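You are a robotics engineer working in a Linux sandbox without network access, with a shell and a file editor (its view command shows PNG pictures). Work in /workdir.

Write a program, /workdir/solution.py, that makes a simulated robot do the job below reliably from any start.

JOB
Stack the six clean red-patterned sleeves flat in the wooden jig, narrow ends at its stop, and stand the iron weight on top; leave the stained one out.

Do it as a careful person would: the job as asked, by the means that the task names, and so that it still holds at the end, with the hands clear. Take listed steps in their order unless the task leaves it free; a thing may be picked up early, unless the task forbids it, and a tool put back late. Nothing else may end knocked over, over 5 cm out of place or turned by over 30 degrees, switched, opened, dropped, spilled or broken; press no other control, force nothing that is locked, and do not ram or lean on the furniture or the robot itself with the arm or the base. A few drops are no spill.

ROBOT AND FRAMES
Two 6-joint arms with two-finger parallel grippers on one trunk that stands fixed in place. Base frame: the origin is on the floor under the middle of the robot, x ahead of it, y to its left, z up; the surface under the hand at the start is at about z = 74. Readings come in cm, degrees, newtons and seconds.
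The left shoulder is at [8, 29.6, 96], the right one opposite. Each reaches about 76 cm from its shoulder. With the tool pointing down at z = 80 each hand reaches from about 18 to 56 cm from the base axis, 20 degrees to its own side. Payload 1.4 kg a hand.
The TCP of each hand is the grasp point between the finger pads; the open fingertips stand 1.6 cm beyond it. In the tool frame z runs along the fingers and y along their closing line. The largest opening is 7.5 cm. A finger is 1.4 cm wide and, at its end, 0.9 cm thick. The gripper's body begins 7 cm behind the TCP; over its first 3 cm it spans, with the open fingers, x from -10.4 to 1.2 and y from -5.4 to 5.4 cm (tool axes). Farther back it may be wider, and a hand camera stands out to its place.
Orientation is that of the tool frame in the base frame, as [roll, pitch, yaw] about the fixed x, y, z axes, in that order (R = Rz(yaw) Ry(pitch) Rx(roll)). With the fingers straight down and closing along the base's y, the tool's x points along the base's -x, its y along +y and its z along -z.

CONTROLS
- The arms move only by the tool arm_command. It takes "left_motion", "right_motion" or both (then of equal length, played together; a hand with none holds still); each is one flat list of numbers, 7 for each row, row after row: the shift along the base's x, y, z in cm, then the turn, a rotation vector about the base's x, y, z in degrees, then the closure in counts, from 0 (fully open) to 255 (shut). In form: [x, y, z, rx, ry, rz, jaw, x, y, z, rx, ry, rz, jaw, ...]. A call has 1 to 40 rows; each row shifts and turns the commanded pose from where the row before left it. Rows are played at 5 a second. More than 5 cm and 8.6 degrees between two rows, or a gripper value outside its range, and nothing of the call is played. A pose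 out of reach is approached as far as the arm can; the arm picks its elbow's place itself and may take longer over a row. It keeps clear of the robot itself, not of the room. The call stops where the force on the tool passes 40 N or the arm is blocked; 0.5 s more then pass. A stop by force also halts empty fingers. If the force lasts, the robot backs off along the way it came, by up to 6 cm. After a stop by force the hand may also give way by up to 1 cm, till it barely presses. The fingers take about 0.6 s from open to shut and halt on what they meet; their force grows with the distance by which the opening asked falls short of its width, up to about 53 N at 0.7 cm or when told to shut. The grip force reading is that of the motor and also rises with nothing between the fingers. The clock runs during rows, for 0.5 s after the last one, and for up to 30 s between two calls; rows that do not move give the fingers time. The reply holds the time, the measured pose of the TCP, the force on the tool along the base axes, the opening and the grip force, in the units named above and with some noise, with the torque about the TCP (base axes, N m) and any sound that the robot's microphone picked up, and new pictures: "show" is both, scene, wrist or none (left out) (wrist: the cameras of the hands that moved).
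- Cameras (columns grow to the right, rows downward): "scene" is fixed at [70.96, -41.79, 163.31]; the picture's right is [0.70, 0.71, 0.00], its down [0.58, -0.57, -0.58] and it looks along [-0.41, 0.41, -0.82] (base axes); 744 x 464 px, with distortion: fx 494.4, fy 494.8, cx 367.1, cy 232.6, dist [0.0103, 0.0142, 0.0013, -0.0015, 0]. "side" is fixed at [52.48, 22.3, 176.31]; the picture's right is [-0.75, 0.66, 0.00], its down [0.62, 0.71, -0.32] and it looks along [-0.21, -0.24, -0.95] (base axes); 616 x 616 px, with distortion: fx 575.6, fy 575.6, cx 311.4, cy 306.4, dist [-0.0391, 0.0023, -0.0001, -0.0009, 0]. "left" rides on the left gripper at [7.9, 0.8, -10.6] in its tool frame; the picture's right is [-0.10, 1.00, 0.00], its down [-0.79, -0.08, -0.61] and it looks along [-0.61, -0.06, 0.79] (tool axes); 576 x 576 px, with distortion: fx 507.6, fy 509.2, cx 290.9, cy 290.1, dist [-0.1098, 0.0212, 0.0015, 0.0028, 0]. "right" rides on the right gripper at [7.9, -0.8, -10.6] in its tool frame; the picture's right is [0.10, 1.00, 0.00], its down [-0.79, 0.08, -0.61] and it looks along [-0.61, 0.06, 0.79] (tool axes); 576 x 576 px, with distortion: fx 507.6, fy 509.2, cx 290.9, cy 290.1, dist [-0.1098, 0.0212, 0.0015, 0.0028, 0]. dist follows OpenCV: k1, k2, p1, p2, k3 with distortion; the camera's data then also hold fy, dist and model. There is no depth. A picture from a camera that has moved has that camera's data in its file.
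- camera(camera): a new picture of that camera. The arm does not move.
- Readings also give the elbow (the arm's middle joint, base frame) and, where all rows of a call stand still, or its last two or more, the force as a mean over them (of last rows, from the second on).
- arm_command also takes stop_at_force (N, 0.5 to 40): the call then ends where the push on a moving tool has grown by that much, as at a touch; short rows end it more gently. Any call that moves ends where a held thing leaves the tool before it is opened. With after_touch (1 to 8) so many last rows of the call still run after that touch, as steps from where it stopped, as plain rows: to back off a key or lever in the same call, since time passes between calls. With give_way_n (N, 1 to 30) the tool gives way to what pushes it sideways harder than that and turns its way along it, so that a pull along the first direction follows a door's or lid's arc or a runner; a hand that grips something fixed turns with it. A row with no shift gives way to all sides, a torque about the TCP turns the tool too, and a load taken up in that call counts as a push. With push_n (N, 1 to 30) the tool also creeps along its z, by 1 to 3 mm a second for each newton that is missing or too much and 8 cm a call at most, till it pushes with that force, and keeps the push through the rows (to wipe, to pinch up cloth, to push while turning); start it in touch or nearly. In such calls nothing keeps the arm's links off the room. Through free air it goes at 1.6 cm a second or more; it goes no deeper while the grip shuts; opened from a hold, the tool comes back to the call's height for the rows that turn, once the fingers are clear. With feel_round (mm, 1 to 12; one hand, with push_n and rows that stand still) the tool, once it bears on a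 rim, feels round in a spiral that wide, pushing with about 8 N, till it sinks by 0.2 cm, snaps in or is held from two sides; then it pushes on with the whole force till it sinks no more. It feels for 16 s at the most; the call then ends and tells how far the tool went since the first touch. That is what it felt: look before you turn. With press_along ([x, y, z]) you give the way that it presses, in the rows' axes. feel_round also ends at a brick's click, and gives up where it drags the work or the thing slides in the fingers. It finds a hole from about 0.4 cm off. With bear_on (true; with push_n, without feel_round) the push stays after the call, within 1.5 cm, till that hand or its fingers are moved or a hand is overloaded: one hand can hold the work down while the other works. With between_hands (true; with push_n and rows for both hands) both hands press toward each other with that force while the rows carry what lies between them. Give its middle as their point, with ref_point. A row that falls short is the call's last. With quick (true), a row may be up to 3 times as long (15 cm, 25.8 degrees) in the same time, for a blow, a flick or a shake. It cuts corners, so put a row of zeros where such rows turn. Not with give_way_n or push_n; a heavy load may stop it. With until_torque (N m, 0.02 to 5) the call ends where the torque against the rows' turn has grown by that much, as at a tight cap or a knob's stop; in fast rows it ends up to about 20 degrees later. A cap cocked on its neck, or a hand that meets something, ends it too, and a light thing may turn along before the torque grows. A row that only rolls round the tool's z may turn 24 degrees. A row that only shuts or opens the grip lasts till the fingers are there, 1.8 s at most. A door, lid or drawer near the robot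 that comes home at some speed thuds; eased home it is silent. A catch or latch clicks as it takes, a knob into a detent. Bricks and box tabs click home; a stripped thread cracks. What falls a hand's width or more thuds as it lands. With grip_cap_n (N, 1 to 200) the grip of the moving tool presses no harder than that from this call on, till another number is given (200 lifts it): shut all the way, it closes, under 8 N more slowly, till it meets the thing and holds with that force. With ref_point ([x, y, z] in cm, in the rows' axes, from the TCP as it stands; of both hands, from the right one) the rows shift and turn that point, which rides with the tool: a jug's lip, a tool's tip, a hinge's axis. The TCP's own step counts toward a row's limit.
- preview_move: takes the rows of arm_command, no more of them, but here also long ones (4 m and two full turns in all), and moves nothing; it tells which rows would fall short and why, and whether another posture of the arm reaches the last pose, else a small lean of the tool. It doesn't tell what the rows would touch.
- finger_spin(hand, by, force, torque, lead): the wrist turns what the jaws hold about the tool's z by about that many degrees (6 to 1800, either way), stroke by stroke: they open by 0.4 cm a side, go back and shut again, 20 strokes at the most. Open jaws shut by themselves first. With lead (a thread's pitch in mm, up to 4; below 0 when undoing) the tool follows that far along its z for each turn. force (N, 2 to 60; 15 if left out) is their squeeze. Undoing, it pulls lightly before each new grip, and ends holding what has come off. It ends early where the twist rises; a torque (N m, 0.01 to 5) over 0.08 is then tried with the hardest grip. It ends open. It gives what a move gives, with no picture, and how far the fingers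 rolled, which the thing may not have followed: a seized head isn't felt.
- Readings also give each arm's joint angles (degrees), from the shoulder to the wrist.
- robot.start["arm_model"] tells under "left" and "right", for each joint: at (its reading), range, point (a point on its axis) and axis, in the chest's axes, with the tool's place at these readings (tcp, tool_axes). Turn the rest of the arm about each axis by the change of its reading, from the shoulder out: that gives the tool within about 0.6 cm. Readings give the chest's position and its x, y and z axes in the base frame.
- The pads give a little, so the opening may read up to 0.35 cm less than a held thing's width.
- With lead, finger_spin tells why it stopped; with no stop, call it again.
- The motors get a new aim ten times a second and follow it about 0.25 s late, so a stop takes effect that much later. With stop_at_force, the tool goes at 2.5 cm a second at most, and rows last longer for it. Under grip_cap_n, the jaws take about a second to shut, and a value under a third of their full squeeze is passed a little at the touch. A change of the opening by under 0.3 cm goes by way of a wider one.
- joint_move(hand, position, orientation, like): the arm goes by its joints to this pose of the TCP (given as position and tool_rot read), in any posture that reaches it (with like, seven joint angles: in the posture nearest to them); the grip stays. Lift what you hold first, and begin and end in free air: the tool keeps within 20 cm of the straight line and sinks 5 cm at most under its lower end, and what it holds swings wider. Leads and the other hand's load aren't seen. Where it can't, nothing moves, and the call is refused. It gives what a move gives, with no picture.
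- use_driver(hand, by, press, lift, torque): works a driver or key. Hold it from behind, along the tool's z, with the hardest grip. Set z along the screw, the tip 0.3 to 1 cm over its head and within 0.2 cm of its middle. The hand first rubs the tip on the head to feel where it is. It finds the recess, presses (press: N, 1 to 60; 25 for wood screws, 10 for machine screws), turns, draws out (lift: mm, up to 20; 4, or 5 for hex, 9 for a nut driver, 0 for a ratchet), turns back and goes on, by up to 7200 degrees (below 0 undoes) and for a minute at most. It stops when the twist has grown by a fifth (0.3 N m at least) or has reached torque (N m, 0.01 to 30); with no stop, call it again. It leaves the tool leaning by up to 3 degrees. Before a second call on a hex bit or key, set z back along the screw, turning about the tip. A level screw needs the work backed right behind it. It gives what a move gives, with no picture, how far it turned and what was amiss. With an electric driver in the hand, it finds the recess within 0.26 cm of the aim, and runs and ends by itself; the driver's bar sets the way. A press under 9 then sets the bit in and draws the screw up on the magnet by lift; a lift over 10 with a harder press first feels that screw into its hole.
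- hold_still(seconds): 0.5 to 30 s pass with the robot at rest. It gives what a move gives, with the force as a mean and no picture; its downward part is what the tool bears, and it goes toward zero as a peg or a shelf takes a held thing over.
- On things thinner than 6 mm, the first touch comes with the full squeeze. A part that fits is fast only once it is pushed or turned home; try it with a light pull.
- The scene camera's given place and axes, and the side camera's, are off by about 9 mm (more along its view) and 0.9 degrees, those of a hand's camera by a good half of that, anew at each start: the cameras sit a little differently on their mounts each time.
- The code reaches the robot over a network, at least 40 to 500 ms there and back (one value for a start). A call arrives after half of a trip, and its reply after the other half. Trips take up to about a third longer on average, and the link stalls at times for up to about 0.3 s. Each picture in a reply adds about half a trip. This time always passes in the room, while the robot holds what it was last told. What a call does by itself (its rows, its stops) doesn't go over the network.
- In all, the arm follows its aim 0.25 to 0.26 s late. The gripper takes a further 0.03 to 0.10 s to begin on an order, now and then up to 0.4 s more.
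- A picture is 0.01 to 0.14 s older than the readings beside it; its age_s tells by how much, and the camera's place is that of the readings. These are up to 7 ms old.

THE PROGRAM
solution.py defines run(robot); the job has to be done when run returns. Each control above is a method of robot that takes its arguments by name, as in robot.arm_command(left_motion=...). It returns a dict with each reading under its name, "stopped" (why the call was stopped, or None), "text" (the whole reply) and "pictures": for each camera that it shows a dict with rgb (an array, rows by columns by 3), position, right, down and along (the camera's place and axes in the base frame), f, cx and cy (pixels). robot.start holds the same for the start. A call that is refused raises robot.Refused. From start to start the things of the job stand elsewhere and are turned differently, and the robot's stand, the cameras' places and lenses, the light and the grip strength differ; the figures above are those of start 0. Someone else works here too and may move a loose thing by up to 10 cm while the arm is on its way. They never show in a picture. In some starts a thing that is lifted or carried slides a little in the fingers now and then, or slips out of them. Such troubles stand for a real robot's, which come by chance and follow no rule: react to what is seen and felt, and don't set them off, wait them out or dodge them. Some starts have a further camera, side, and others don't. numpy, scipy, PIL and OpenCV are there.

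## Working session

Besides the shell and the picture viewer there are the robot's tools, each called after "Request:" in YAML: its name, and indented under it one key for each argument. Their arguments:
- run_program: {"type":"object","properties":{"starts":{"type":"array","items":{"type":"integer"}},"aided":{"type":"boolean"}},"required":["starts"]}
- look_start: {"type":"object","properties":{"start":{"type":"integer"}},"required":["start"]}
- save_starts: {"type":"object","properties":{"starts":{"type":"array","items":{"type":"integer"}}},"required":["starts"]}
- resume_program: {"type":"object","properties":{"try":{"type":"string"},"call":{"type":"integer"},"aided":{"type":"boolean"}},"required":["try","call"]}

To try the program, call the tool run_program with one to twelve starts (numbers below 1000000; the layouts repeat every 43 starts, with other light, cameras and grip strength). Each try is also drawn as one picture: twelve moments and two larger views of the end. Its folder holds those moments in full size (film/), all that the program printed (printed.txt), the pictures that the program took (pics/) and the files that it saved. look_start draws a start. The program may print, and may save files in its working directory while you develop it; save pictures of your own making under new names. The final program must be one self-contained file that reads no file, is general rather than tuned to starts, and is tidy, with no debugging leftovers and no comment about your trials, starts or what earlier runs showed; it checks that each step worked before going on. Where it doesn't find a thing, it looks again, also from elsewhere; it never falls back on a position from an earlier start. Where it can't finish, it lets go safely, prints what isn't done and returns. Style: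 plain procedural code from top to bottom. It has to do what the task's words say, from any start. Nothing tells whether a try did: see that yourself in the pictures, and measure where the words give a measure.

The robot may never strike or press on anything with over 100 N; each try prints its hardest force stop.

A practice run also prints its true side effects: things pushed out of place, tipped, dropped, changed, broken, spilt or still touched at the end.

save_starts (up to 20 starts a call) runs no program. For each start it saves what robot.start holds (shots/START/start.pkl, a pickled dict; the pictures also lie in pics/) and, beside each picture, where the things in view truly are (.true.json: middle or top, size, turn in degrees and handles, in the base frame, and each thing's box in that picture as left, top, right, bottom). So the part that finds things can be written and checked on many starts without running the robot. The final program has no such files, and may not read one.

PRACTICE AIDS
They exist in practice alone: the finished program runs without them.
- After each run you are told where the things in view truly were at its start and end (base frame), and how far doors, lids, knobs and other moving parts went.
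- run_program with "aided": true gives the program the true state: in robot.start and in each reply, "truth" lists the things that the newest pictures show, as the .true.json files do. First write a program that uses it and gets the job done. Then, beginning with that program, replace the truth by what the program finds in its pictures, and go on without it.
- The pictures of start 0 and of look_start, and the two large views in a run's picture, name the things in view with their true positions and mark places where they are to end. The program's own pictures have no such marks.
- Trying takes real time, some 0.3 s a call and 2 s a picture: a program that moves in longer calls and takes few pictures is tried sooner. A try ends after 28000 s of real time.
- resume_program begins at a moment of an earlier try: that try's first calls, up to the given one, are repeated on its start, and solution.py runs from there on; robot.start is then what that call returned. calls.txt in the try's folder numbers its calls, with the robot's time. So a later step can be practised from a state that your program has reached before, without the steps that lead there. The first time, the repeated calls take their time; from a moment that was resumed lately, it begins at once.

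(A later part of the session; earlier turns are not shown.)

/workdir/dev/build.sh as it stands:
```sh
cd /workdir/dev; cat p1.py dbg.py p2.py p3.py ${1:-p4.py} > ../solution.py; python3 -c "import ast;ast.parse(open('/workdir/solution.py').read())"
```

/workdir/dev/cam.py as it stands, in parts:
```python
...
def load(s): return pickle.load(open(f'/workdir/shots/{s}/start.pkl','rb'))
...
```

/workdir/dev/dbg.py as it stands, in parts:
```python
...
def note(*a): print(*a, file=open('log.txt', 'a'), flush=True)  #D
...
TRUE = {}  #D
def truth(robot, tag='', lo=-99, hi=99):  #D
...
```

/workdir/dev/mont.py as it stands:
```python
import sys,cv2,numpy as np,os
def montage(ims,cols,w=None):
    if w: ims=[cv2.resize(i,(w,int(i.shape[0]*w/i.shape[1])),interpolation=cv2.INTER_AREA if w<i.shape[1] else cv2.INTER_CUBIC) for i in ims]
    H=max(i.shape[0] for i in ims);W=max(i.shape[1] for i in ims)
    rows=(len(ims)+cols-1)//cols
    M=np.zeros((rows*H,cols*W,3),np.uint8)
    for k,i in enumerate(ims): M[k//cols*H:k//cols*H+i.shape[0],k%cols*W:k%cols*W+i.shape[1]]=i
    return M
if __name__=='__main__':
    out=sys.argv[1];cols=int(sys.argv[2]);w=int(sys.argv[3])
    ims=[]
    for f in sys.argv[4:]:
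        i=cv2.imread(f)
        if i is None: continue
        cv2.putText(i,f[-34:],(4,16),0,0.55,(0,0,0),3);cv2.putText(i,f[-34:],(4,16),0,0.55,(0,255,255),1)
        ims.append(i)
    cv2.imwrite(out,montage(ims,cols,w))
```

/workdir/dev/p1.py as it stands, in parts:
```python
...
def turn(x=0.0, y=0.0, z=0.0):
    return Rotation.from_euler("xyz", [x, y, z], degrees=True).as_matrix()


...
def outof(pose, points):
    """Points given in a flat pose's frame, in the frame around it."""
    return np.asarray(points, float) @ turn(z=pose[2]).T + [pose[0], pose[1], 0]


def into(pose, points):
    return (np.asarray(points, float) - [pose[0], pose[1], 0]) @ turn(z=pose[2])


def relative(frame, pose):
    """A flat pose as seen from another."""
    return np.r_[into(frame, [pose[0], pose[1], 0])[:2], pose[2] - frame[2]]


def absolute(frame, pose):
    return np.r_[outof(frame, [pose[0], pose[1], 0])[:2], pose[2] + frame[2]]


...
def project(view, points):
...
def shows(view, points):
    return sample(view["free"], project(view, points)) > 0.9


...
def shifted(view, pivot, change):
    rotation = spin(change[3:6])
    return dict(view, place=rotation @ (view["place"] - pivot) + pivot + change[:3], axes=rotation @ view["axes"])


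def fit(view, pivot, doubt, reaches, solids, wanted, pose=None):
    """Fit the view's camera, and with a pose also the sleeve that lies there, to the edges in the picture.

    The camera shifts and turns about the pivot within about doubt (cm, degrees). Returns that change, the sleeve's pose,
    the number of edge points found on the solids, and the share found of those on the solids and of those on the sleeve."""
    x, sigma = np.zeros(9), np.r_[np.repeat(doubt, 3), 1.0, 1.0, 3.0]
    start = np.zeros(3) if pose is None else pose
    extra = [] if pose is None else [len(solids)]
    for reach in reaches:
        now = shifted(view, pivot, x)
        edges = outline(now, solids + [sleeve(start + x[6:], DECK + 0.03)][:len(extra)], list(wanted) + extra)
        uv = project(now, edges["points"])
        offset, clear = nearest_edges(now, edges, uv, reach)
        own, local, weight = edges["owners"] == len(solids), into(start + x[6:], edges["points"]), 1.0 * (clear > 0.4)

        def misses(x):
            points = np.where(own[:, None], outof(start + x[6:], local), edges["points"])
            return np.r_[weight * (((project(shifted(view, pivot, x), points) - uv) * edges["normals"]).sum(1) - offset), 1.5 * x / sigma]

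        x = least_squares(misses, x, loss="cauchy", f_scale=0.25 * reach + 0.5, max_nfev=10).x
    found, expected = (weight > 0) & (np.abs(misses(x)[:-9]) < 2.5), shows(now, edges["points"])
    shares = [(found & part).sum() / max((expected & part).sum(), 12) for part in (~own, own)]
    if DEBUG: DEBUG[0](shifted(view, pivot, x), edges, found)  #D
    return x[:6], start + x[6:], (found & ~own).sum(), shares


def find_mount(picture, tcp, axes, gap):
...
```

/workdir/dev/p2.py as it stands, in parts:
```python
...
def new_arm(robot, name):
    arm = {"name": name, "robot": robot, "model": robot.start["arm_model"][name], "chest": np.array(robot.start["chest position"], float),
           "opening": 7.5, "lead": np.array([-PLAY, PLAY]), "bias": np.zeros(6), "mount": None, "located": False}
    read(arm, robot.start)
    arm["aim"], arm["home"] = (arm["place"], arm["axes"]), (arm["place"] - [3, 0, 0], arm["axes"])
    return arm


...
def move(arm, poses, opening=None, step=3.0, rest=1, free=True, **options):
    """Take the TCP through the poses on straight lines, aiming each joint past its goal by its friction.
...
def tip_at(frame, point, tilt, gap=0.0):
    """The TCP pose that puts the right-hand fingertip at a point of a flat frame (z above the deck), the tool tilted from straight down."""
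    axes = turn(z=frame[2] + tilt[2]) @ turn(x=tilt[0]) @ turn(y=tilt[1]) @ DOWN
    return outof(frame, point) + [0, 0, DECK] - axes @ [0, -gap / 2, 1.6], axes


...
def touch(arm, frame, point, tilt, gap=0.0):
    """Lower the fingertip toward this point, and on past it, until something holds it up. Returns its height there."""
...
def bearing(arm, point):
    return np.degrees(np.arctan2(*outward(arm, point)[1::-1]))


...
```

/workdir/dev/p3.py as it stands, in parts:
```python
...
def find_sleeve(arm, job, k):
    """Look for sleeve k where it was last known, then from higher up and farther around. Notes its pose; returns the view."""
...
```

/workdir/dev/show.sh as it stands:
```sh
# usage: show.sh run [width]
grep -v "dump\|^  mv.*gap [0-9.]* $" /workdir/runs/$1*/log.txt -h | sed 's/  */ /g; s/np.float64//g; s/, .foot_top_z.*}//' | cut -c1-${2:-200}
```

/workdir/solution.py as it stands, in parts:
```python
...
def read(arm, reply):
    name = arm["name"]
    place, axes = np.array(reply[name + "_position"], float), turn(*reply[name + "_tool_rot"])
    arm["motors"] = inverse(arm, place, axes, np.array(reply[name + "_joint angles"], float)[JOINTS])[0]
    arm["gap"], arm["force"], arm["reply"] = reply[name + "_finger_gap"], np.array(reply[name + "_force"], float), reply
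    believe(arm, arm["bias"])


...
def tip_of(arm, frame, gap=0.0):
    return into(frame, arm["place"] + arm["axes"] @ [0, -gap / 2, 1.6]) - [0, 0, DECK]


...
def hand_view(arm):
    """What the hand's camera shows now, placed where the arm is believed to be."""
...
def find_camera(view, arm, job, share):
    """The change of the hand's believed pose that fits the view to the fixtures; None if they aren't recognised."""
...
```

```bash
cd /workdir; sh dev/show.sh 038_start3 170 | grep -v -E "slid|touch|dump|cam " | head -150
```

```text
SLEEVE 0
 sleeve 0 [-0.29 16.57 -1.04] [-0. -0.01 -0.03 0.12 -0.09 -0.02] 120 [0.99 0.99] blot 0.0
 TRUE [-0.1 16.5 -0.6] z0.1 [ 0.5 23.5 -0.2] z0.1 s[ 0.2 30.5 0.6] z0.1 [-0.1 37.5 -0.4] z0.1 [ 0.5 44.5 0.2] z0.1 [ 0.2 51.5 -0.6] z0.1 [-0.1 58.5 0.6] z0.1
 HELD before tip [8.5 7.6 9.2] NF [-0.1 19.3 0. ] NN [-0.1 13.7 0. ] WN [26.6 10.2 0. ] WF [26.8 22.2 0.1] C [13.6 16.3 0. ]
 shut 15.41 [15.41 -2.57 1.54] 0.18
 HELD low tip [15.2 -3.3 2.4] NF [-0.1 1.7 0.2] NN [-0.1 -2.8 3.5] WN [25.6 -6.1 1.5] WF [25.9 5.8 0.2] C [12.9 0.2 1.9]
 TRUE laid [-0.1 0.2 -0.4] z0.3
 faults [0. 0.2 0. 0.13] [12 12 13 16] [-0.5 -0.5 -0.4 -0.4 -0.4 -0.4 -0.4 -0.3 -0.2]
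SLEEVE 1
 sleeve 1 [ 0.39 22.85 -1.28] [-0. 0.01 0. -0.1 0. -0.08] 122 [1. 0.99] blot 0.0
 HELD before tip [ 8.9 15.2 9.3] NF [ 0.6 26.6 0. ] NN [ 0.5 21. 0. ] WN [27.3 17.4 0. ] WF [27.4 29.4 0.1] C [14.2 23.6 0. ]
 shut 15.05 [15.16 -2.34 1.86] 0.14
 HELD low tip [14.5 -3.2 2.2] NF [-0.1 2.2 0.2] NN [-0.1 -2.8 2.6] WN [26.3 -6. 1. ] WF [26.3 6. 0.3] C [13.3 0.1 1.4]
 TRUE laid [-0.1 0. 0.2] z0.5 [-0.1 0.2 0. ] z0.3
 faults [0. 0.22 0.09 0.14] [12 12 12 16] [-0.4 -0.4 -0.4 -0.4 -0.3 -0.3 -0.3 -0.3 -0.3]
SLEEVE 2
 sleeve 2 [-0.04 31.78 -2.65] [ 0.06 0.09 -0.14 -0.32 -0.07 -0.19] 280 [1.01 1. ] blot 8.5625
 drag [ 0.65 -15.76 2.65] (0, -8, (-39.71629058816846))
 TRUE dragged s[-0.1 15.3 1.5] z0.1 [-0.1 37.5 -0.4] z0.1 [ 0.5 44.5 0.2] z0.1 [ 0.2 51.5 -0.6] z0.1 [-0.1 58.5 0.6] z0.1
 sleeve 2 [-0.21 15.38 1.37] [ 0.02 -0.06 -0.03 0.08 0.03 -0.01] 296 [0.93 1.01] blot 10.125
SLEEVE 3
 sleeve 3 [-0.17 36.91 -0.83] [ 0. 0.01 0.01 -0.01 0.02 -0.03] 112 [1.01 0.99] blot 0.0
 HELD before tip [ 8.8 29.4 9.6] NF [-0. 40.3 0. ] NN [-0.1 34.7 0. ] WN [26.6 31.3 0. ] WF [26.8 43.3 0.1] C [13.6 37.4 0. ]
 shut 15.61 [15.89 -2.74 1.35] 0.17
 HELD low tip [15.5 -3.3 2.5] NF [-0.1 2.1 0.3] NN [-0.1 -2.9 2.9] WN [26.6 -6. 2.6] WF [26.4 5.7 0.3] C [13.4 -0.1 1.7]
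 TRUE laid [-0. -0.5 0.4] z0.5 [-0.1 0. 0.2] z0.4 [-0.1 0.2 0. ] z0.2
 faults [0. 0.19 0.13 0.03] [12 13 11 16] [-0.5 -0.5 -0.5 -0.5 -0.5 -0.5 -0.5 -0.5 -0.5]
SLEEVE 4
 sleeve 4 [ 0.2 43.2 0.91] [ 0.07 -0.04 -0.17 -0.63 -0.03 -0.27] 224 [1. 0.98] blot 0.0
 drag [ -0.18 -12.69 -0.91] (0, -8, (-20.979518026006897))
 TRUE dragged s[-0.1 15.3 1.5] z0.1 [ 1.4 32.1 -1.1] z0.1 [ 0.2 50.1 0. ] z0.1 [-0.2 58.2 0.9] z0.1
 sleeve 4 [ 1.19 32.32 -0.88] [0.03 0.05 0.08 0.06 0.26 0.05] 253 [1. 1.] blot 0.0
 sleeve 4 [ 1.14 31.68 -1.45] [ 0. 0.01 -0.02 -0.01 -0.04 -0.02] 203 [0.93 1. ] blot 0.0
 HELD before tip [ 9.3 24.2 9.5] NF [ 1.5 34.9 0. ] NN [ 1.4 29.3 0. ] WN [28. 25.6 0. ] WF [28.3 37.6 0. ] C [15. 31.8 0. ]
 shut 14.43 [14.45 -2.59 1.32] 0.18
 HELD low tip [14.4 -3.3 2.6] NF [-0. -2.4 2. ] NN [26.6 -6.2 3.4] WN [27. 5.4 0.3] WF [0.1 2.9 0.3] C [13.7 0. 1.5]
 TRUE laid [-0.1 -0.5 1.7] z0.5 [ 0. 0. -1.1] z0.6 [-0.1 0. 0.6] z0.4 [-0.1 0.2 0. ] z0.2
 faults [0. 0.21 0.15 0.04] [12 13 11 16] [-0.5 -0.5 -0.5 -0.5 -0.4 -0.4 -0.4 -0.3 -0.3]
SLEEVE 5
 sleeve 5 [-0.08 50.05 0.18] [ 0.04 0.07 -0.05 -0.16 0.09 -0.06] 199 [1.02 1.02] blot 0.0
 drag [ -0.06 -19.55 -0.18] (0, -8, (-12.999746895700968))
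 TRUE dragged s[-0.1 15.3 1.5] z0.1 [-0.2 29.8 2.7] z0.1 [-0.2 58.2 0.9] z0.1
 sleeve 5 [-0.39 30.05 2.77] [ 0.06 -0.09 0.04 0.16 0.31 0.04] 241 [1. 0.99] blot 0.0
 sleeve 5 [-0.33 29.26 2.17] [-0. 0.04 -0.05 -0.04 -0.13 -0.05] 339 [1.01 1. ] blot 0.0
 HELD before tip [ 7.7 21.7 9.2] NF [-0.3 32.5 0. ] NN [-0. 27. 0.] WN [26.9 25. 0. ] WF [26.4 37. 0. ] C [13.4 30.4 0. ]
 shut 15.48 [15.48 -2.4 1.68] 0.16
 HELD low tip [15.1 -3.3 2.5] NF [-0. 2.2 0.4] NN [ 0.2 -3.2 1.9] WN [27. -5.4 2.5] WF [26.6 6.3 0.3] C [13.8 0. 1.3]
 TRUE laid [ 0. -0.6 1.7] z0.6 [-0.1 -0.5 1.8] z0.4 [-0.1 -0.1 0.4] z0.5 [-0.1 0. 0.6] z0.4 [-0.1 0.2 0. ] z0.2
 faults [0. 0.19 0.14 0.03] [12 11 11 16] [-0.5 -0.5 -0.5 -0.5 -0.6 -0.6 -0.6 -0.6 -0.7]
SLEEVE 6
 sleeve 6 [-0.37 56.66 0.63] [ 0.05 -0.02 -0.07 -0.34 0.07 -0.16] 219 [0.89 1. ] blot 0.0
 drag [ -0.27 -26.16 -0.63] (0, -8, (-5.769134776258085))
 TRUE dragged s[-0.1 15.3 1.5] z0.1 [ 1.1 29.3 5.2] z0.1
 sleeve 6 [ 0.88 29.51 5.47] [ 0.03 -0.09 0.03 0.14 0.16 0.06] 255 [0.99 1. ] blot 0.0
 sleeve 6 [ 0.82 29.48 4.66] [-0. 0.04 -0.02 -0. -0.05 0. ] 463 [1. 0.99] blot 0.0
 HELD before tip [ 9.2 22.3 9.3] NF [ 0.9 32.1 0. ] NN [ 1.4 26.5 0. ] WN [28.4 25.8 0. ] WF [27.3 37.7 0. ] C [14.8 30.5 0. ]
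 shut 14.36 [14.24 -1.99 1.93] 0.17
 HELD low tip [14.3 -3.4 2.6] NF [0.5 2.7 0.5] NN [ 0.5 -2.6 2.3] WN [27.2 -5.9 3.3] WF [27.3 5.7 0.4] C [14.2 0. 1.5]
 TRUE laid [-0.1 -0.6 1.7] z0.6 [-0.1 -0.5 1.8] z0.4 [ 0.4 -0.1 -0.9] z0.6 [-0.1 -0.1 0.2] z0.5 [-0.1 0. 0.6] z0.4 [-0.1 0.2 0. ] z0.2
 faults [0. 0.22 0.16 0.04] [12 11 12 16] [-0.5 -0.5 -0.4 -0.4 -0.4 -0.3 -0.3 -0.3 -0.3]
 sleeve 2 [-0.2 15.38 1.38] [ 0.02 -0.04 -0.02 0.05 0.04 -0.02] 312 [0.95 1.03] blot 10.4375
 drag [ 0.4 15.12 -1.38] (0, -8, (-44.46922117563416))
 TRUE dragged s[-0.1 30.1 -0.4] z0.1
 sleeve 2 [-0.26 30.33 -0.23] [ 0.04 0.1 0.04 -0.06 0.19 -0.01] 395 [1.01 1. ] blot 7.375
 scene weight [51.42 6.12 74. ] 0.8178552342270189 False [32.1 20.45 74. ]
 WEIGHT [51.8 5.4 76.3] jig [31.95 19.9 76.3 ] {'tilt': 0 
 plan left 25 3 [51.42 6.12 74. ] [-27.72 -58.53]
 knob [ 0.7 -1.4 0. ] 0.86 [ 0.51 -0.86 0.41]
 plan left 25 3 [51.93 5.27 74. ] [-28.3 -58.53]
 knob [ 0. -0.7 0. ] 0.87 [-0.02 -0.33 0.36]
 WEIGHT [51.8 5.4 76.3] jig [31.95 19.9 76.3 ] {'tilt': 0 ('tcp-knob', array([ 0.06, -0.5 , 1.34]))
 WEIGHT [51.2 5.5 82.5] jig [31.35 20. 82.5 ] {'tilt': 3 ('tcp-knob', array([ 0.24, -0.44, 1.47]))
 WEIGHT [ 32.9 -15.6 82.6] jig [13.05 -1.1 82.6 ] {'tilt': 3 ('tcp-knob', array([0.42, 0.34, 2.01]))
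 WEIGHT [ 33.1 -15.3 80.7] jig [13.25 -0.8 80.7 ] {'tilt': 2 ('tcp-knob', array([0.34, 0.54, 2.03]))
 WEIGHT [ 33.2 -15.4 79.1] jig [13.35 -0.9 79.1 ] {'tilt': 2 ('tcp-knob', array([0.24, 0.44, 2.06]))
 WEIGHT [ 33.3 -15.5 78.1] jig [13.45 -1. 78.1 ] {'tilt': 2 ('tcp-knob', array([0.31, 0.42, 2.06]))
 WEIGHT [ 33.3 -15.4 77.8] jig [13.45 -0.9 77.8 ] {'tilt': 2 ('tcp-knob', array([0.33, 0.31, 2.06]))
 scene weight [ 33.42 -16.08 75.8 ] 0.9295094901088596 True [14.1 -1.75 75.8 ]
 WEIGHT [ 33.2 -15.6 77.8] jig [13.35 -1.1 77.8 ] {'tilt': 1 
 TRUE end [-0.1 -0.6 1.7] z0.5 [ 0.4 -0.1 -0.9] z0.6 [-0.1 -0.1 0.2] z0.4 [-0.1 0. 0.6] z0.3 [-0.1 0.2 0. ] z0.2 s[-0.1 30.1 -0.4] z0.1
```

```bash
cd /workdir; ls runs | tail -8; ls runs/038_start0 runs/038_start0/film runs/038_start11; sh dev/show.sh 038_start11 170 | grep -v -E "slid|touch|dump|HELD" | tail -60
```

```text
036_start5
037_start11
037_start2
037_start29
037_start5
038_start0
038_start11
038_start3
runs/038_start0:
calls.txt
d01.pkl
d02.pkl
d03.pkl
d04.pkl
d05.pkl
d06.pkl
d07.pkl
d08.pkl
d09.pkl
d10.pkl
d11.pkl
d12.pkl
d13.pkl
d14.pkl
d15.pkl
film
film.png
log.txt
pics
printed.txt
solution.py
v01_sleeve0.jpg
v02_check.jpg
v03_sleeve1.jpg
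v04_check.jpg
v05_check.jpg
v06_sleeve2.jpg
v07_sleeve2.jpg
v08_sleeve2.jpg
v09_sleeve2.jpg
v10_sleeve2.jpg
v11_sleeve2.jpg

runs/038_start0/film:
00_0s.png
01_14s.png
02_33s.png
03_45s.png
04_56s.png
05_68s.png
06_85s.png
07_100s.png
08_113s.png
09_127s.png
10_157s.png
11_170s.png

runs/038_start11:
calls.txt
d01.pkl
d02.pkl
d03.pkl
d04.pkl
d05.pkl
d06.pkl
d07.pkl
d08.pkl
d09.pkl
d10.pkl
d11.pkl
d12.pkl
d13.pkl
d14.pkl
d15.pkl
d16.pkl
d17.pkl
d18.pkl
d19.pkl
d20.pkl
d21.pkl
d22.pkl
d23.pkl
d24.pkl
d25.pkl
d26.pkl
d27.pkl
d28.pkl
d29.pkl
film
film.png
log.txt
pics
printed.txt
solution.py
v01_sleeve0.jpg
v02_check.jpg
v03_sleeve1.jpg
v04_check.jpg
v05_nolook.jpg
v06_sleeve2.jpg
v07_sleeve2.jpg
v08_sleeve2.jpg
v09_sleeve2.jpg
v10_sleeve2.jpg
v11_sleeve3.jpg
v12_nolook.jpg
v13_check.jpg
v14_sleeve4.jpg
v15_sleeve4.jpg
v16_sleeve4.jpg
v17_sleeve4.jpg
v18_check.jpg
v19_sleeve5.jpg
v20_sleeve5.jpg
v21_sleeve5.jpg
v22_sleeve5.jpg
v23_sleeve5.jpg
v24_sleeve5.jpg
 cam [ 0. 0. -0.] [-0.03 -0.26 -0.02 0.6 -0.1 0.2 ] 250 0.91
 sleeve 2 [-0.38 15.81 1.71] [ 0.04 0.22 0.04 -0.44 0.19 -0.11] 299 [0.92 1.02] blot 11.4375
SLEEVE 3
 cam [ 0. 0. -0.] [-0. -0.06 0.33 -0.18 0.1 -0.38] 115 1.01
 sleeve 3 [-0.26 37.27 -0.85] [-0. 0. -0.01 -0.01 -0.02 0.04] 127 [1.03 0.99] blot 0.0
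 shut 15.48 [15.63 -1.9 2.09] 0.17
 cam [ 0. 0. -0.] [-0.04 -0.13 0.15 -0.08 0.49 0.39] 95 0.87
 cam [-0.3 0. -0. ] [ 0.25 -0.14 0.17 -0.12 0.49 0.38] 94 0.86
 cam [-0.5 0. -0. ] [ 0.46 -0.14 0.17 -0.1 0.51 0.4 ] 92 0.85
 TRUE laid [ 0.2 -0.6 0.6] z0.6 [-0.1 -0.5 0.2] z0.5 [ 0.2 -0.2 0.9] z0.2
 cam [ 0. 0. -0.] [-0.33 -0.56 0.25 0.1 0.69 0.39] 405 0.88
 faults [0. 0.03 0.13 0.04] [12 16 14 16] [-0.3 -0.3 -0.3 -0.3 -0.2 -0.2 -0.2 -0.2 -0.2]
SLEEVE 4
 cam [ 0. 0. -0.] [ 0.28 -0.16 -0.17 0.08 0.27 0.35] 172 1.02
 sleeve 4 [ 0.39 44.81 0.07] [ 0.07 -0.08 -0.11 -0.65 0.1 -0.32] 209 [1.01 1. ] blot 0.0
 drag [ -0.01 -14.31 -0.07] (0, -8, (-20.363446060482406))
 TRUE dragged s[-0.2 15.7 1.7] z0.1 [ 0.6 31.2 -0.9] z0.1 [ 0.2 51.5 -0.4] z0.1 [-0.2 58.5 0.6] z0.1
 cam [ 0. 0. -0.] [-0.2 0.2 0.05 0.32 -0.83 0.1 ] 180 1.0
 sleeve 4 [ 0.44 33.02 -1.04] [ 0.16 2.03 0.03 -0.42 0.53 -0.35] 225 [0.97 1.01] blot 0.0
 drag [ 0.02 -2.52 1.04] (0, -8, (-27.471240816243967))
 TRUE dragged s[-0.2 15.7 1.7] z0.1 [ 0.4 29.3 0. ] z0.1 [ 0.2 51.5 -0.4] z0.1 [-0.2 58.5 0.6] z0.1
 cam [ 0. 0. -0.] [-0.29 -1.81 0.08 0.58 -0.47 0.45] 160 1.01
 sleeve 4 [ 0.14 29.46 0.11] [ 0.1 0.05 0.1 0.08 0.56 -0.03] 181 [0.98 1.01] blot 0.0
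 cam [ 0. 0. -0.] [-0.04 -0.05 0.35 0.03 0.01 -0.3 ] 189 0.98
 sleeve 4 [ 0.15 29.19 -0.61] [-0.02 -0. -0.04 -0.11 -0.17 -0.08] 226 [0.99 1. ] blot 0.0
 shut 15.3 [15.05 -2.51 1.6 ] 0.14
 cam [ 0. 0. -0.] [-0.06 -0.13 0.19 -0.22 0.34 0.28] 101 0.9
 TRUE laid [-0.1 -0.5 1.1] z0.6 [-0.1 -0.5 0.4] z0.6 [ 0.4 -0.4 0.6] z0.6 [ 0.2 -0.2 0.9] z0.3
 cam [ 0. 0. -0.] [-0.16 -0.43 0.01 0.29 0.19 -0.27] 382 0.86
 faults [0. 0. 0.14 0.05] [13 16 13 16] [-0.1 -0.1 -0.1 -0.1 -0.1 -0.1 -0.1 -0.1 -0.1]
SLEEVE 5
 cam [ 0. 0. -0.] [ 0.49 -0. -0.09 0.48 -0.16 0.25] 172 1.01
 sleeve 5 [-0.03 52.53 -0.43] [ 0.06 -0.03 -0.12 -0.61 0.06 -0.22] 218 [1. 1.01] blot 0.0
 drag [ 0.15 -22.03 0.43] (0, -8, (-14.130861285399048))
 TRUE dragged s[-0.2 15.7 1.7] z0.1 [-0.2 30.9 0. ] z0.1 [-0.1 58.7 -0.9] z0.1
 cam [ 0. 0. -0.] [-0.52 0.23 -0.07 0.06 -0.86 -0.08] 183 0.98
 sleeve 5 [-0.36 35.19 -0.56] [ 0.24 4.41 -0.01 -0.97 0.64 -0.7 ] 229 [0.84 1.01] blot 2.5625
 drag [ 0.03 -4.69 0.56] (0, -8, (-26.480247529618556))
 TRUE dragged s[-0.3 15.8 0.6] z0.1 [-1.4 26.6 1.3] z0.1 [-0.1 58.7 -0.9] z0.1
 cam [ 0. 0. -0.] [-0.5 4.53 -0.67 -1.68 -1.19 -1.2 ] 140 0.74
 cam [-0.6 -0.6 -0. ] [ 0.27 6.57 -1.13 -3.96 -1.67 -2.52] 139 0.74
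 cam [-0.5 -0.5 -0. ] [-0.43 -4.6 -0.08 1.73 -0.99 0.92] 85 0.64
 sleeve 5 [-0.8 29.77 6.66] [-0.35 0. 0.63 2.95 0.26 1.91] 139 [0.49 0.23] blot 1.125
 cam [ 0. 0. -0.] [-1.96 0.33 0.56 4.27 -0.32 2.31] 133 0.51
 cam [-1.5 1.2 -0. ] [-0.76 0.09 1.16 0.62 -0.33 0.56] 134 0.45
 cam [-1.5 -4. -0. ] [-0.67 -5.1 0.56 3.57 -0.73 2.17] 144 0.7
 sleeve 5 [-1.55 26.57 1.28] [ 0.04 0.42 0.2 -0.49 0.31 -0.17] 247 [0.93 1.01] blot 0.0
 drag [ 0.12 3.93 -1.28] (0, -8, (-33.50042784735975))
 TRUE dragged s[-0.3 15.8 0.6] z0.1 [-1.1 30.2 -0.4] z0.1 [-0.1 58.7 -0.9] z0.1
 cam [ 0. 0. -0.] [-0.05 -0.37 -0.29 -0.73 -0.33 -0.49] 168 1.0
 sleeve 5 [-1.2 34.62 -1.2 ] [ 0.28 4.52 -0.03 -0.74 0.81 -0.64] 212 [0.87 0.99] blot 3.25
 drag [ 0.05 -4.12 1.2 ] (0, -8, (-26.28041375803803))
 TRUE dragged s[-0.3 15.8 0.6] z0.1 [-1.8 26.8 0.6] z0.1 [-0.1 58.7 -0.9] z0.1
 cam [ 0. 0. -0.] [-0.59 3.52 -0.45 -0.76 -1.56 -0.51] 144 0.76
 cam [-0.6 -0.6 -0. ] [ 0.12 4.91 -0.65 -1.69 -1.64 -1.05] 143 0.77
 cam [-0.5 -0.5 -0. ] [-0.39 -4. 0.1 1.49 -1.19 1.04] 106 0.71
 sleeve 5 [-1.89 41.13 -0.73] [0.1 6.56 0.43 0.3 1.02 0.28] 168 [0.47 0.77] blot 7.625
 drag [ 0.12 -10.63 0.73] (0, -8, (-22.284478278793802))
 TRUE dragged [-4.4 16.2 6.8] z0.1 [-0.1 58.7 -0.9] z0.1
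 TRUE end [-0.1 -0.5 1.1] z0.6 [-0.1 -0.5 0.4] z0.6 [ 0.4 -0.4 0.6] z0.6 [ 0.2 -0.2 0.9] z0.3 s[-0.2 7.1 15.3] z0.6 [-4.4 16.2 6.8] z0.1 [-0.1 58.7 -0.9] z0.1
```

```bash
cd /workdir; grep -n -A14 "drag \[ *0.11" runs/038_start0/log.txt | cut -c1-200; grep -n -A12 "drag \[ *0.65" runs/038_start3/log.txt | cut -c1-200;  grep -n -m1 -A12 "drag \[" runs/038_start11/log.txt | cut -c1-200
```

```text
93:   drag [  0.11 -15.09   0.47] (0, -8, np.float64(-42.79286216911704))
94-  mv l t 99.5 err [-0.19  0.23 -0.03] [ 0.42  0.21 -0.02] F [0.7 0.7 3. ] gap 0.0 
95-  mv l t 101.2 err [-0.17  0.21  1.54] [ 0.42  0.35 -0.03] F [ 0.4  0.6 14. ] gap 0.0 
96-   touch [-0.18  0.22  0.53] -1.0095374843759575
97-  mv l t 104.9 err [ 0.62 -0.12  0.96] [-0.25 -1.28 -0.27] F [-5.2  7.9  3.7] gap 0.0 
98-  mv l t 106.3 err [ 0.54 -0.48  0.22] [-1.03 -1.22  0.24] F [-0.2  0.9 -2.2] gap 0.0 
99-     TRUE dragged s[ 0.7 12.8 20.8] z0.1 [-0.1 37.5 -0.4] z0.1 [ 0.5 44.5  0.2] z0.1 [ 0.2 51.5 -0.4] z0.1 [-0.1 58.5  0.6] z0.1
100-  mv l t 108.8 err [-0.02 -0.01  0.  ] [ 0.18  0.07 -0.12] F [ 4.6 -6.3 -0.7] gap 7.51 
101-   dump 11
102-   cam [ 0.  0. -0.] [-0.55 -0.33 -0.74  0.05 -0.33 -0.39] 214 0.8
103-   cam [-0.6  0.3 -0. ] [ 0.05 -0.64 -0.74  0.07 -0.34 -0.38] 214 0.8
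104-   cam [-0.5  0.5 -0. ] [-0.05 -0.87 -0.75  0.11 -0.33 -0.4 ] 214 0.82
105-   sleeve 2 [ 0.55 12.71 20.74] [ 0.01 -0.03 -0.02  0.02  0.    0.03] 308 [0.96 0.99] blot 11.5625
106-   drag [  0.58   3.3  -20.74] (0, -16, np.float64(-63.43014857975926))
107-  mv l t 113.2 err [-0.06  0.15 -0.11] [0.26 0.36 0.08] F [-0.3 -2.1  2.6] gap 0.03 
78:   drag [  0.65 -15.76   2.65] (0, -8, np.float64(-39.71629058816846))
79-  mv l t 92.3 err [-0.37  0.21 -0.15] [ 0.81  0.7  -0.35] F [-0.5  0.6  3.3] gap 0.0 
80-  mv l t 94.1 err [-0.29  0.21  1.76] [0.32 0.49 0.42] F [-3.3  1.4 19.5] gap 0.0 
81-   touch [-0.31  0.2   0.75] -1.0095374843759575
82-  mv l t 97.8 err [0.42 0.07 1.21] [ 0.57 -0.89 -0.1 ] F [-3.2  6.7  7. ] gap 0.0 
83-  mv l t 99.4 err [ 0.63 -0.49  0.47] [-1.13 -1.48  0.16] F [-0.3  0.8 -3.2] gap 0.0 
84-     TRUE dragged s[-0.1 15.3  1.5] z0.1 [-0.1 37.5 -0.4] z0.1 [ 0.5 44.5  0.2] z0.1 [ 0.2 51.5 -0.6] z0.1 [-0.1 58.5  0.6] z0.1
85-  mv l t 102.2 err [ 0.28 -0.26  0.27] [-0.32 -0.29  0.09] F [ 3.7 -5.5 -0.7] gap 7.46 
86-   dump 10
87-   cam [ 0.  0. -0.] [-0.94 -1.32 -1.22  0.3  -1.3  -0.3 ] 246 0.9
88-   sleeve 2 [-0.21 15.38  1.37] [ 0.02 -0.06 -0.03  0.08  0.03 -0.01] 296 [0.93 1.01] blot 10.125
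89-  mv l t 107.1 err [ 0.35 -0.    0.04] [ 0.09 -0.83  0.42] F [-5.2  0.  -2.6] gap 7.46 
90-SLEEVE 3
81:   drag [  0.67 -15.12   2.89] (0, -8, np.float64(-35.226667252810316))
82-  mv l t 80.0 err [-0.3   0.32 -0.05] [0.24 0.86 0.67] F [1.1 0.4 3.2] gap 0.01 
83-  mv l t 81.5 err [ 0.03 -0.    0.13] [ 0.08 -0.01  0.03] F [0.5 0.2 3.1] gap 0.01 
84-   touch [ 0.03  0.   -0.88] -1.0095374843759575
85-  mv l t 82.5 err [0.03 0.03 0.58] [ 0.08 -0.01  0.03] F [-1.8  2.1  5.2] gap 0.01 
86-   touch [ 0.03  0.03 -0.93] -1.5095374843759575
87-  mv l t 86.0 err [-0.   -0.18  0.33] [-0.33 -0.5  -0.27] F [-7.6  8.8  1.4] gap 0.01 
88-  mv l t 87.2 err [ 0.14 -0.14 -0.85] [ 0.11  0.17 -0.06] F [ 0.1 -0.7 -3.2] gap 0.01 
89-     TRUE dragged s[ 0.6 11.2 25.7] z0.1 [-0.2 37.5 -0.4] z0.1 [ 0.5 44.5  0.2] z0.1 [ 0.2 51.5 -0.4] z0.1 [-0.1 58.5  0.6] z0.1
90-  mv l t 89.2 err [-0.04 -0.16 -0.49] [ 0.49  0.35 -0.34] F [ 5.9 -6.3  1. ] gap 7.5 
91-   dump 11
92-   cam [ 0.  0. -0.] [-0.06 -0.06  0.39  0.93 -0.06 -0.03] 208 0.74
93-   cam [ 0.  0. -0.] [-0.06 -0.08  0.39  0.97 -0.06 -0.02] 208 0.74
```

```bash
cd /workdir; cat dev/t_tuck.py; cut -c1-150 runs/038_start0/calls.txt | sed -n 60,100p; python3 dev/mont.py dev/a.png 3 500 runs/038_start0/v06_sleeve2.jpg runs/038_start0/v07_sleeve2.jpg runs/038_start0/v10_sleeve2.jpg runs/038_start11/v14_sleeve4.jpg runs/038_start11/v15_sleeve4.jpg runs/038_start11/v20_sleeve5.jpg
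```

```text
def run(robot):
    right, left = new_arm(robot, "right"), new_arm(robot, "left")
    job = find_jig(right)
    for k, off in ((0, (2.0, -2.2, -5)), (1, (1.0, 2.2, 4))):
        OFF[:] = off
        stack_sleeve(right, left, job, k)
    OFF[:] = (0.0, -2.0, 6)
    job["stained"] = None
    global blot
    blot = lambda *a: 0
    stack_sleeve(right, left, job, 2)
    truth(robot, 'end')
60 114.8 s arm_command
61 117.2 s arm_command
62 118.4 s arm_command
63 119.8 s arm_command
64 120.1 s camera
65 122.4 s arm_command
66 126.5 s arm_command
67 128.1 s arm_command
68 130.3 s arm_command
69 131.5 s arm_command
70 132.9 s arm_command
71 133.2 s camera
72 135.5 s arm_command
73 139.7 s arm_command
74 141.3 s arm_command
75 143.9 s arm_command
76 145.4 s arm_command
77 145.7 s camera
78 148.1 s arm_command
79 151.7 s arm_command
80 157.1 s arm_command
81 158.6 s arm_command
82 161.5 s arm_command
83 162.8 s arm_command
84 163.1 s camera
85 165.5 s arm_command
86 169.1 s arm_command
87 169.4 s camera
```

View /workdir/dev/a.png

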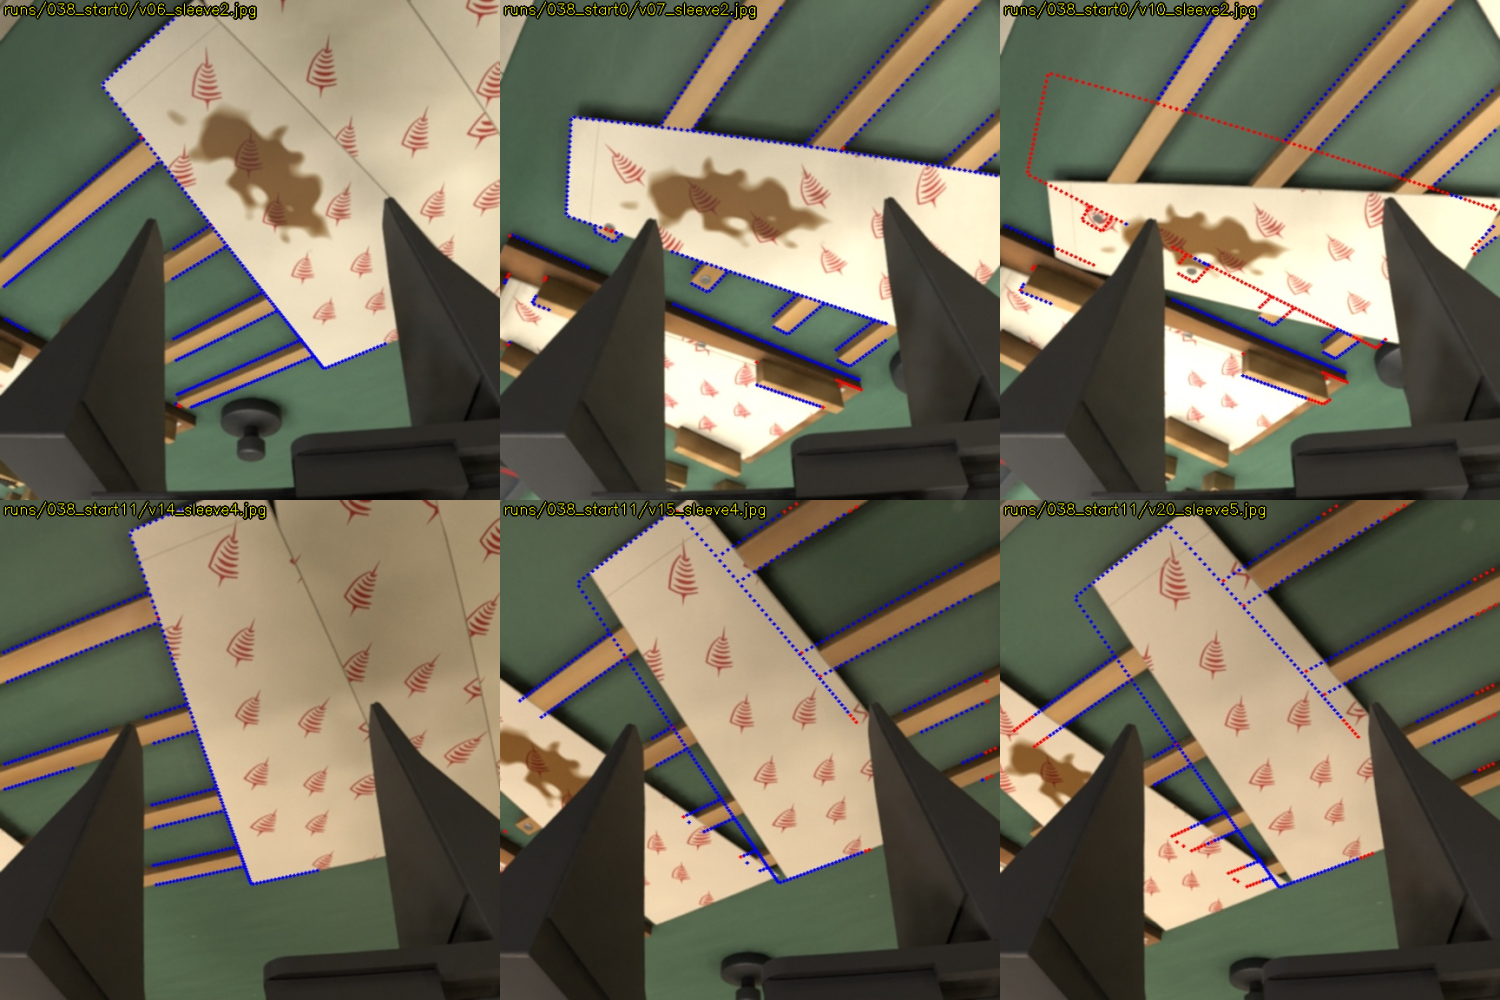

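```bash
cd /workdir; cut -c1-150 runs/038_start0/calls.txt | sed -n 44,58p; sed -n 84,94p runs/038_start0/log.txt | cut -c1-160; grep -n "resume\|pickle" dev/t_weight.py | head
python3 - <<'E'
import re
s=open('dev/p1.py').read()
old=s[s.index("        def misses(x):"):s.index("    shares = [(found")]
new='''        def misses(x):
            points = np.where(own[:, None], outof(start + x[6:], local), edges["points"])
            return weight * (((project(shifted(view, pivot, x), points) - uv) * edges["normals"]).sum(1) - offset)

        def costs(x, scale=0.25 * reach + 0.5):
            miss = misses(x) / scale
            return np.r_[scale * np.sign(miss) * np.sqrt(np.log1p(miss ** 2)), 1.5 * x / sigma]

        x = least_squares(costs, x, max_nfev=10).x
    found, expected = (weight > 0) & (np.abs(misses(x)) < 2.5), shows(now, edges["points"])
'''
s=s.replace(old,new)
open('dev/p1.py','w').write(s)
E
sh dev/build.sh; cat > dev/refit.py <<'E'
# replay looks from dumps with the current code
import sys, glob, pickle, time
sys.path.insert(0,'/workdir')
import solution as S
from solution import *
import os; os.makedirs('/tmp/w',exist_ok=True); os.chdir('/tmp/w')
S.note=lambda *a: None
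for f in sorted(glob.glob('/workdir/runs/%s/d*.pkl'%sys.argv[1])):
    arm,job=pickle.load(open(f,'rb'))
    if 'jig' not in job: continue
    if arm['name'] not in arm['reply']['pictures']: continue
    t=time.time(); view=hand_view(arm); ch=find_camera(view,arm,job,0.65)
    print(os.path.basename(f),arm['name'],tip_of(arm,job['jig']).round(1),ch,'%.1fs'%(time.time()-t))
E
python3 dev/refit.py 038_start11; grep -E "cam|dump" runs/038_start11/log.txt | cut -c1-120
```

```text
44 83.2 s arm_command
45 85.0 s arm_command
46 86.7 s arm_command
47 86.9 s camera
48 88.7 s arm_command
49 89.0 s camera
50 91.5 s arm_command
51 93.9 s arm_command
52 96.3 s arm_command
53 99.5 s arm_command
54 101.2 s arm_command
55 104.9 s arm_command
56 106.3 s arm_command
57 106.6 s camera
58 108.8 s arm_command
   dump 9
   cam [ 0.  0. -0.] [-0.12  0.1   0.01 -0.12  0.17  0.28] 400 0.92
   faults [0.   0.01 0.08 0.  ] [12 10 15 16] [-0.2 -0.2 -0.2 -0.3 -0.2 -0.2 -0.2 -0.2 -0.2]
SLEEVE 2
  mv r t 93.9 err [ 0.92 -0.37 -0.37] [-1.11 -1.81 -0.96] F [-3.5  3.6 -0.4] gap 7.5 
  mv l t 96.3 err [-0.42  0.08 -0.46] [0.03 1.39 0.14] F [1.6 0.3 2.5] gap 7.48 
   dump 10
   cam [ 0.5 -2.  -0. ] [-0.89  1.06 -0.16 -2.14 -4.19 -0.47] 245 1.0
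   sleeve 2 [ 0.07 31.09 -0.47] [ 0.07  0.24 -0.09 -0.43  0.14 -0.18] 276 [1. 1.] blot 11.0625
   drag [  0.11 -15.09   0.47] (0, -8, np.float64(-42.79286216911704))
  mv l t 99.5 err [-0.19  0.23 -0.03] [ 0.42  0.21 -0.02] F [0.7 0.7 3. ] gap 0.0 
d01.pkl right [ 6.5 -3.1 12.6] [ 0.03 -1.31  0.04  2.33 -0.68 -0.92] 0.9s
d02.pkl right [15.1 -7.6  4.8] [ 0.2   0.36  0.08 -0.55  0.15  0.32] 0.5s
d03.pkl right [9.4 8.5 9. ] [ 0.02 -0.23 -0.07  0.45  0.64  0.09] 0.4s
d04.pkl right [15.8 -7.5  5.4] [ 0.25  0.17 -0.34  0.71  0.04  0.08] 0.5s
d05.pkl right [ 7.  -3.   8.9] [-0.46 -0.59 -0.05  0.85  0.26  0.02] 0.5s
d06.pkl right [ 9.  15.5  8.6] [ 0.02  0.38  0.49 -0.44 -0.14 -0.47] 0.5s
d07.pkl right [15.1 -7.6  5. ] [-0.07  0.07 -0.07  0.09 -0.14 -0.1 ] 0.5s
d08.pkl right [ 7.1 -3.   9.1] [-0.41 -0.58  0.2   0.15  0.48  0.24] 0.5s
d09.pkl left [ 5.8 33.7  9.2] [ 0.46 -0.35 -0.27  1.92  3.39 -1.83] 1.0s
d10.pkl left [ 6.5 33.6 15.9] [ 0.35  0.71 -0.43  2.58  3.08 -2.04] 1.0s
d11.pkl left [ 7.1 20.9  9.5] [-0.06 -0.06  0.39  0.92 -0.06 -0.03] 1.7s
d12.pkl left [ 7.3 21.  15.1] [ 0.05  0.23 -0.05 -0.59  0.39 -0.33] 1.7s
d13.pkl left [ 7.1 21.2  9.8] [-0.02 -0.31  0.06  0.43 -0.19  0.1 ] 1.5s
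d14.pkl left [ 6.9 21.1  9.5] [-0.03 -0.26 -0.02  0.59 -0.1   0.2 ] 0.3s
d15.pkl right [ 9.3 29.8  8.7] [-0.   -0.07  0.33 -0.18  0.1  -0.37] 0.2s
d16.pkl right [15.4 -7.5  5.3] [-0.04 -0.13  0.15 -0.08  0.5   0.39] 0.3s
d17.pkl right [ 6.8 -2.9  9. ] [-0.33 -0.56  0.25  0.09  0.69  0.38] 0.3s
d18.pkl left [ 5.8 46.  10.2] [ 0.28 -0.15 -0.17  0.09  0.26  0.36] 0.2s
d19.pkl left [ 6.5 33.3 10.2] [-0.2   0.18  0.06  0.33 -0.83  0.11] 0.3s
d20.pkl left [ 6.5 33.5  9.9] [-0.23  0.16 -0.02  0.08 -0.52  0.05] 0.3s
d21.pkl right [ 8.9 21.6  8.5] [-0.04 -0.04  0.34  0.01 -0.01 -0.32] 0.2s
d22.pkl right [15.1 -7.6  5.1] [-0.06 -0.13  0.19 -0.22  0.34  0.28] 0.3s
d23.pkl right [ 7.2 -2.8  9.2] [-0.16 -0.43  0.01  0.29  0.18 -0.27] 0.3s
d24.pkl left [ 5.3 53.   9.8] [ 0.48 -0.02 -0.09  0.49 -0.16  0.25] 0.3s
d25.pkl left [ 5.6 33.4 10.3] [-0.52  0.2  -0.07  0.06 -0.86 -0.08] 0.3s
d26.pkl left [ 5.7 33.8 10.2] [-0.85  0.37  0.    1.27 -0.78  0.82] 1.9s
d27.pkl left [ 5.4 33.6 14.8] [-2.16 -8.94  0.61  3.35 -0.66  2.1 ] 2.0s
d28.pkl left [ 4.7 33.7  9.9] [-0.07 -0.34 -0.28 -0.73 -0.36 -0.47] 0.5s
d29.pkl left [ 4.8 33.9 10. ] [-0.81  0.37  0.07  1.4  -1.15  1.  ] 2.0s
   dump 1
   cam [ 0.5  0.5 -4. ] [-0.47 -1.81  0.04  2.31 -0.76  3.08] 185 0.95
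   dump 2
   cam [ 0.  0. -0.] [ 0.2   0.37  0.07 -0.55  0.14  0.32] 108 0.88
   dump 3
   cam [ 0.  0. -0.] [ 0.02 -0.23 -0.07  0.45  0.64  0.09] 115 0.99
   dump 4
   cam [ 0.  0. -0.] [ 0.27  0.17 -0.36  0.77  0.08  0.13] 106 0.98
   dump 5
   cam [ 0.  0. -0.] [-0.46 -0.59 -0.04  0.84  0.26  0.01] 312 0.9
   dump 6
   cam [ 0.  0. -0.] [ 0.02  0.39  0.48 -0.47 -0.17 -0.48] 120 0.99
   dump 7
   cam [ 0.  0. -0.] [-0.07  0.07 -0.07  0.09 -0.14 -0.1 ] 169 0.98
   dump 8
   cam [ 0.  0. -0.] [-0.41 -0.59  0.2   0.15  0.49  0.25] 435 0.92
   dump 9
   cam [-2.5  1.5  4. ] [  2.76 -11.01  -0.42   4.17   2.86  -4.32] 129 0.48
   dump 10
   cam [-2.  2. -0.] [ 2.35 -1.29 -0.42  2.59  3.08 -2.04] 252 1.02
   dump 11
   cam [ 0.  0. -0.] [-0.06 -0.06  0.39  0.93 -0.06 -0.03] 208 0.74
   cam [ 0.  0. -0.] [-0.06 -0.08  0.39  0.97 -0.06 -0.02] 208 0.74
   cam [ 0.  0. -0.] [-0.06 -0.1   0.39  1.   -0.07 -0.01] 209 0.74
   dump 12
   cam [ 0.  0. -0.] [ 0.06  0.23 -0.05 -0.6   0.39 -0.33] 310 0.81
   cam [ 0.  0. -0.] [ 0.06  0.23 -0.05 -0.6   0.4  -0.33] 309 0.81
   cam [ 0.  0. -0.] [ 0.06  0.23 -0.05 -0.61  0.4  -0.33] 309 0.81
   dump 13
   cam [ 0.  0. -0.] [-0.02 -0.32  0.06  0.45 -0.19  0.11] 234 0.84
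   cam [ 0.  0. -0.] [-0.02 -0.33  0.05  0.47 -0.2   0.11] 234 0.84
   cam [ 0.  0. -0.] [-0.02 -0.34  0.05  0.5  -0.2   0.11] 234 0.84
   dump 14
   cam [ 0.  0. -0.] [-0.03 -0.26 -0.02  0.6  -0.1   0.2 ] 250 0.91
   dump 15
   cam [ 0.  0. -0.] [-0.   -0.06  0.33 -0.18  0.1  -0.38] 115 1.01
   dump 16
   cam [ 0.  0. -0.] [-0.04 -0.13  0.15 -0.08  0.49  0.39] 95 0.87
   cam [-0.3  0.  -0. ] [ 0.25 -0.14  0.17 -0.12  0.49  0.38] 94 0.86
   cam [-0.5  0.  -0. ] [ 0.46 -0.14  0.17 -0.1   0.51  0.4 ] 92 0.85
   dump 17
   cam [ 0.  0. -0.] [-0.33 -0.56  0.25  0.1   0.69  0.39] 405 0.88
   dump 18
   cam [ 0.  0. -0.] [ 0.28 -0.16 -0.17  0.08  0.27  0.35] 172 1.02
   dump 19
   cam [ 0.  0. -0.] [-0.2   0.2   0.05  0.32 -0.83  0.1 ] 180 1.0
   dump 20
   cam [ 0.  0. -0.] [-0.29 -1.81  0.08  0.58 -0.47  0.45] 160 1.01
   dump 21
   cam [ 0.  0. -0.] [-0.04 -0.05  0.35  0.03  0.01 -0.3 ] 189 0.98
   dump 22
   cam [ 0.  0. -0.] [-0.06 -0.13  0.19 -0.22  0.34  0.28] 101 0.9
   dump 23
   cam [ 0.  0. -0.] [-0.16 -0.43  0.01  0.29  0.19 -0.27] 382 0.86
   dump 24
   cam [ 0.  0. -0.] [ 0.49 -0.   -0.09  0.48 -0.16  0.25] 172 1.01
   dump 25
   cam [ 0.  0. -0.] [-0.52  0.23 -0.07  0.06 -0.86 -0.08] 183 0.98
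   dump 26
   cam [ 0.  0. -0.] [-0.5   4.53 -0.67 -1.68 -1.19 -1.2 ] 140 0.74
   cam [-0.6 -0.6 -0. ] [ 0.27  6.57 -1.13 -3.96 -1.67 -2.52] 139 0.74
   cam [-0.5 -0.5 -0. ] [-0.43 -4.6  -0.08  1.73 -0.99  0.92] 85 0.64
   dump 27
   cam [ 0.  0. -0.] [-1.96  0.33  0.56  4.27 -0.32  2.31] 133 0.51
   cam [-1.5  1.2 -0. ] [-0.76  0.09  1.16  0.62 -0.33  0.56] 134 0.45
   cam [-1.5 -4.  -0. ] [-0.67 -5.1   0.56  3.57 -0.73  2.17] 144 0.7
   dump 28
   cam [ 0.  0. -0.] [-0.05 -0.37 -0.29 -0.73 -0.33 -0.49] 168 1.0
   dump 29
   cam [ 0.  0. -0.] [-0.59  3.52 -0.45 -0.76 -1.56 -0.51] 144 0.76
   cam [-0.6 -0.6 -0. ] [ 0.12  4.91 -0.65 -1.69 -1.64 -1.05] 143 0.77
   cam [-0.5 -0.5 -0. ] [-0.39 -4.    0.1   1.49 -1.19  1.04] 106 0.71
```

```bash
cd /workdir; cat > dev/t_drag.py <<'E'

def drag2(arm, start, goal, point, press, lean, opening=0, heading=None, parts=5, level=None):
    if heading is None: heading = min(bearing(arm, (outof(start, point) + outof(goal, point)) / 2), 0)
    tilt = (0, -lean, heading - start[2])
    x, y, z = np.add(point, [0, 0, 0]) + turn(z=tilt[2]) @ turn(y=-lean) @ [0.65, 0, 0]
    note('   drag', relative(start, goal), point, press, tilt, opening)
    move(arm, [tip_at(start, (x, y, z + h), tilt) for h in (5, 1.5)], opening)
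    if level is None:
        z = touch(arm, start, (x, y, z - 1.1), tilt)
    else:
        z = level
        move(arm, [tip_at(start, (x, y, z - press), tilt)], step=1, free=False)
    x, y = tip_of(arm, start)[:2]
    for s in np.arange(1, parts + 1) / parts:
        move(arm, [tip_at(start + s * (goal - start), (x, y, z - press), tilt)], step=1.2, free=False)
        truth(arm['robot'], 'tip %s' % tip_of(arm, JOB['jig']).round(1), 5, 41)
    move(arm, [(arm["place"] + [0, 0, 4], arm['axes'])], step=2, rest=0)
    return z

JOB = {}
def run(robot):
    import pickle
    a, job = pickle.load(open('/workdir/runs/038_start0/d10.pkl', 'rb'))
    JOB.update(job)
    TRUE['J'] = np.array([24.7 + 0.15, -3.2 - 16.5, 0])
    left = new_arm(robot, "left")
    left['lead'] = a['lead']
    jig = job['jig']
    find_sleeve(left, job, 2)
    truth(robot, 'start', 5, 41)
    exec(open('/workdir/dev/exp.py').read())
E
cat > dev/exp.py <<'E'
for y in (16, 24, 16):
    start = relative(jig, job["row"][2])
    point = into(start, (11, outof(start, (11, -1.5, 0))[1], 0))
    goal = absolute(jig, (11 - point[0], y, 0))
    drag2(left, job["row"][2], goal, point, 0.5, 8)
    job["row"][2] = goal
    find_sleeve(left, job, 2)
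E
sh dev/build.sh t_drag.py
```

```text
(no output)
```

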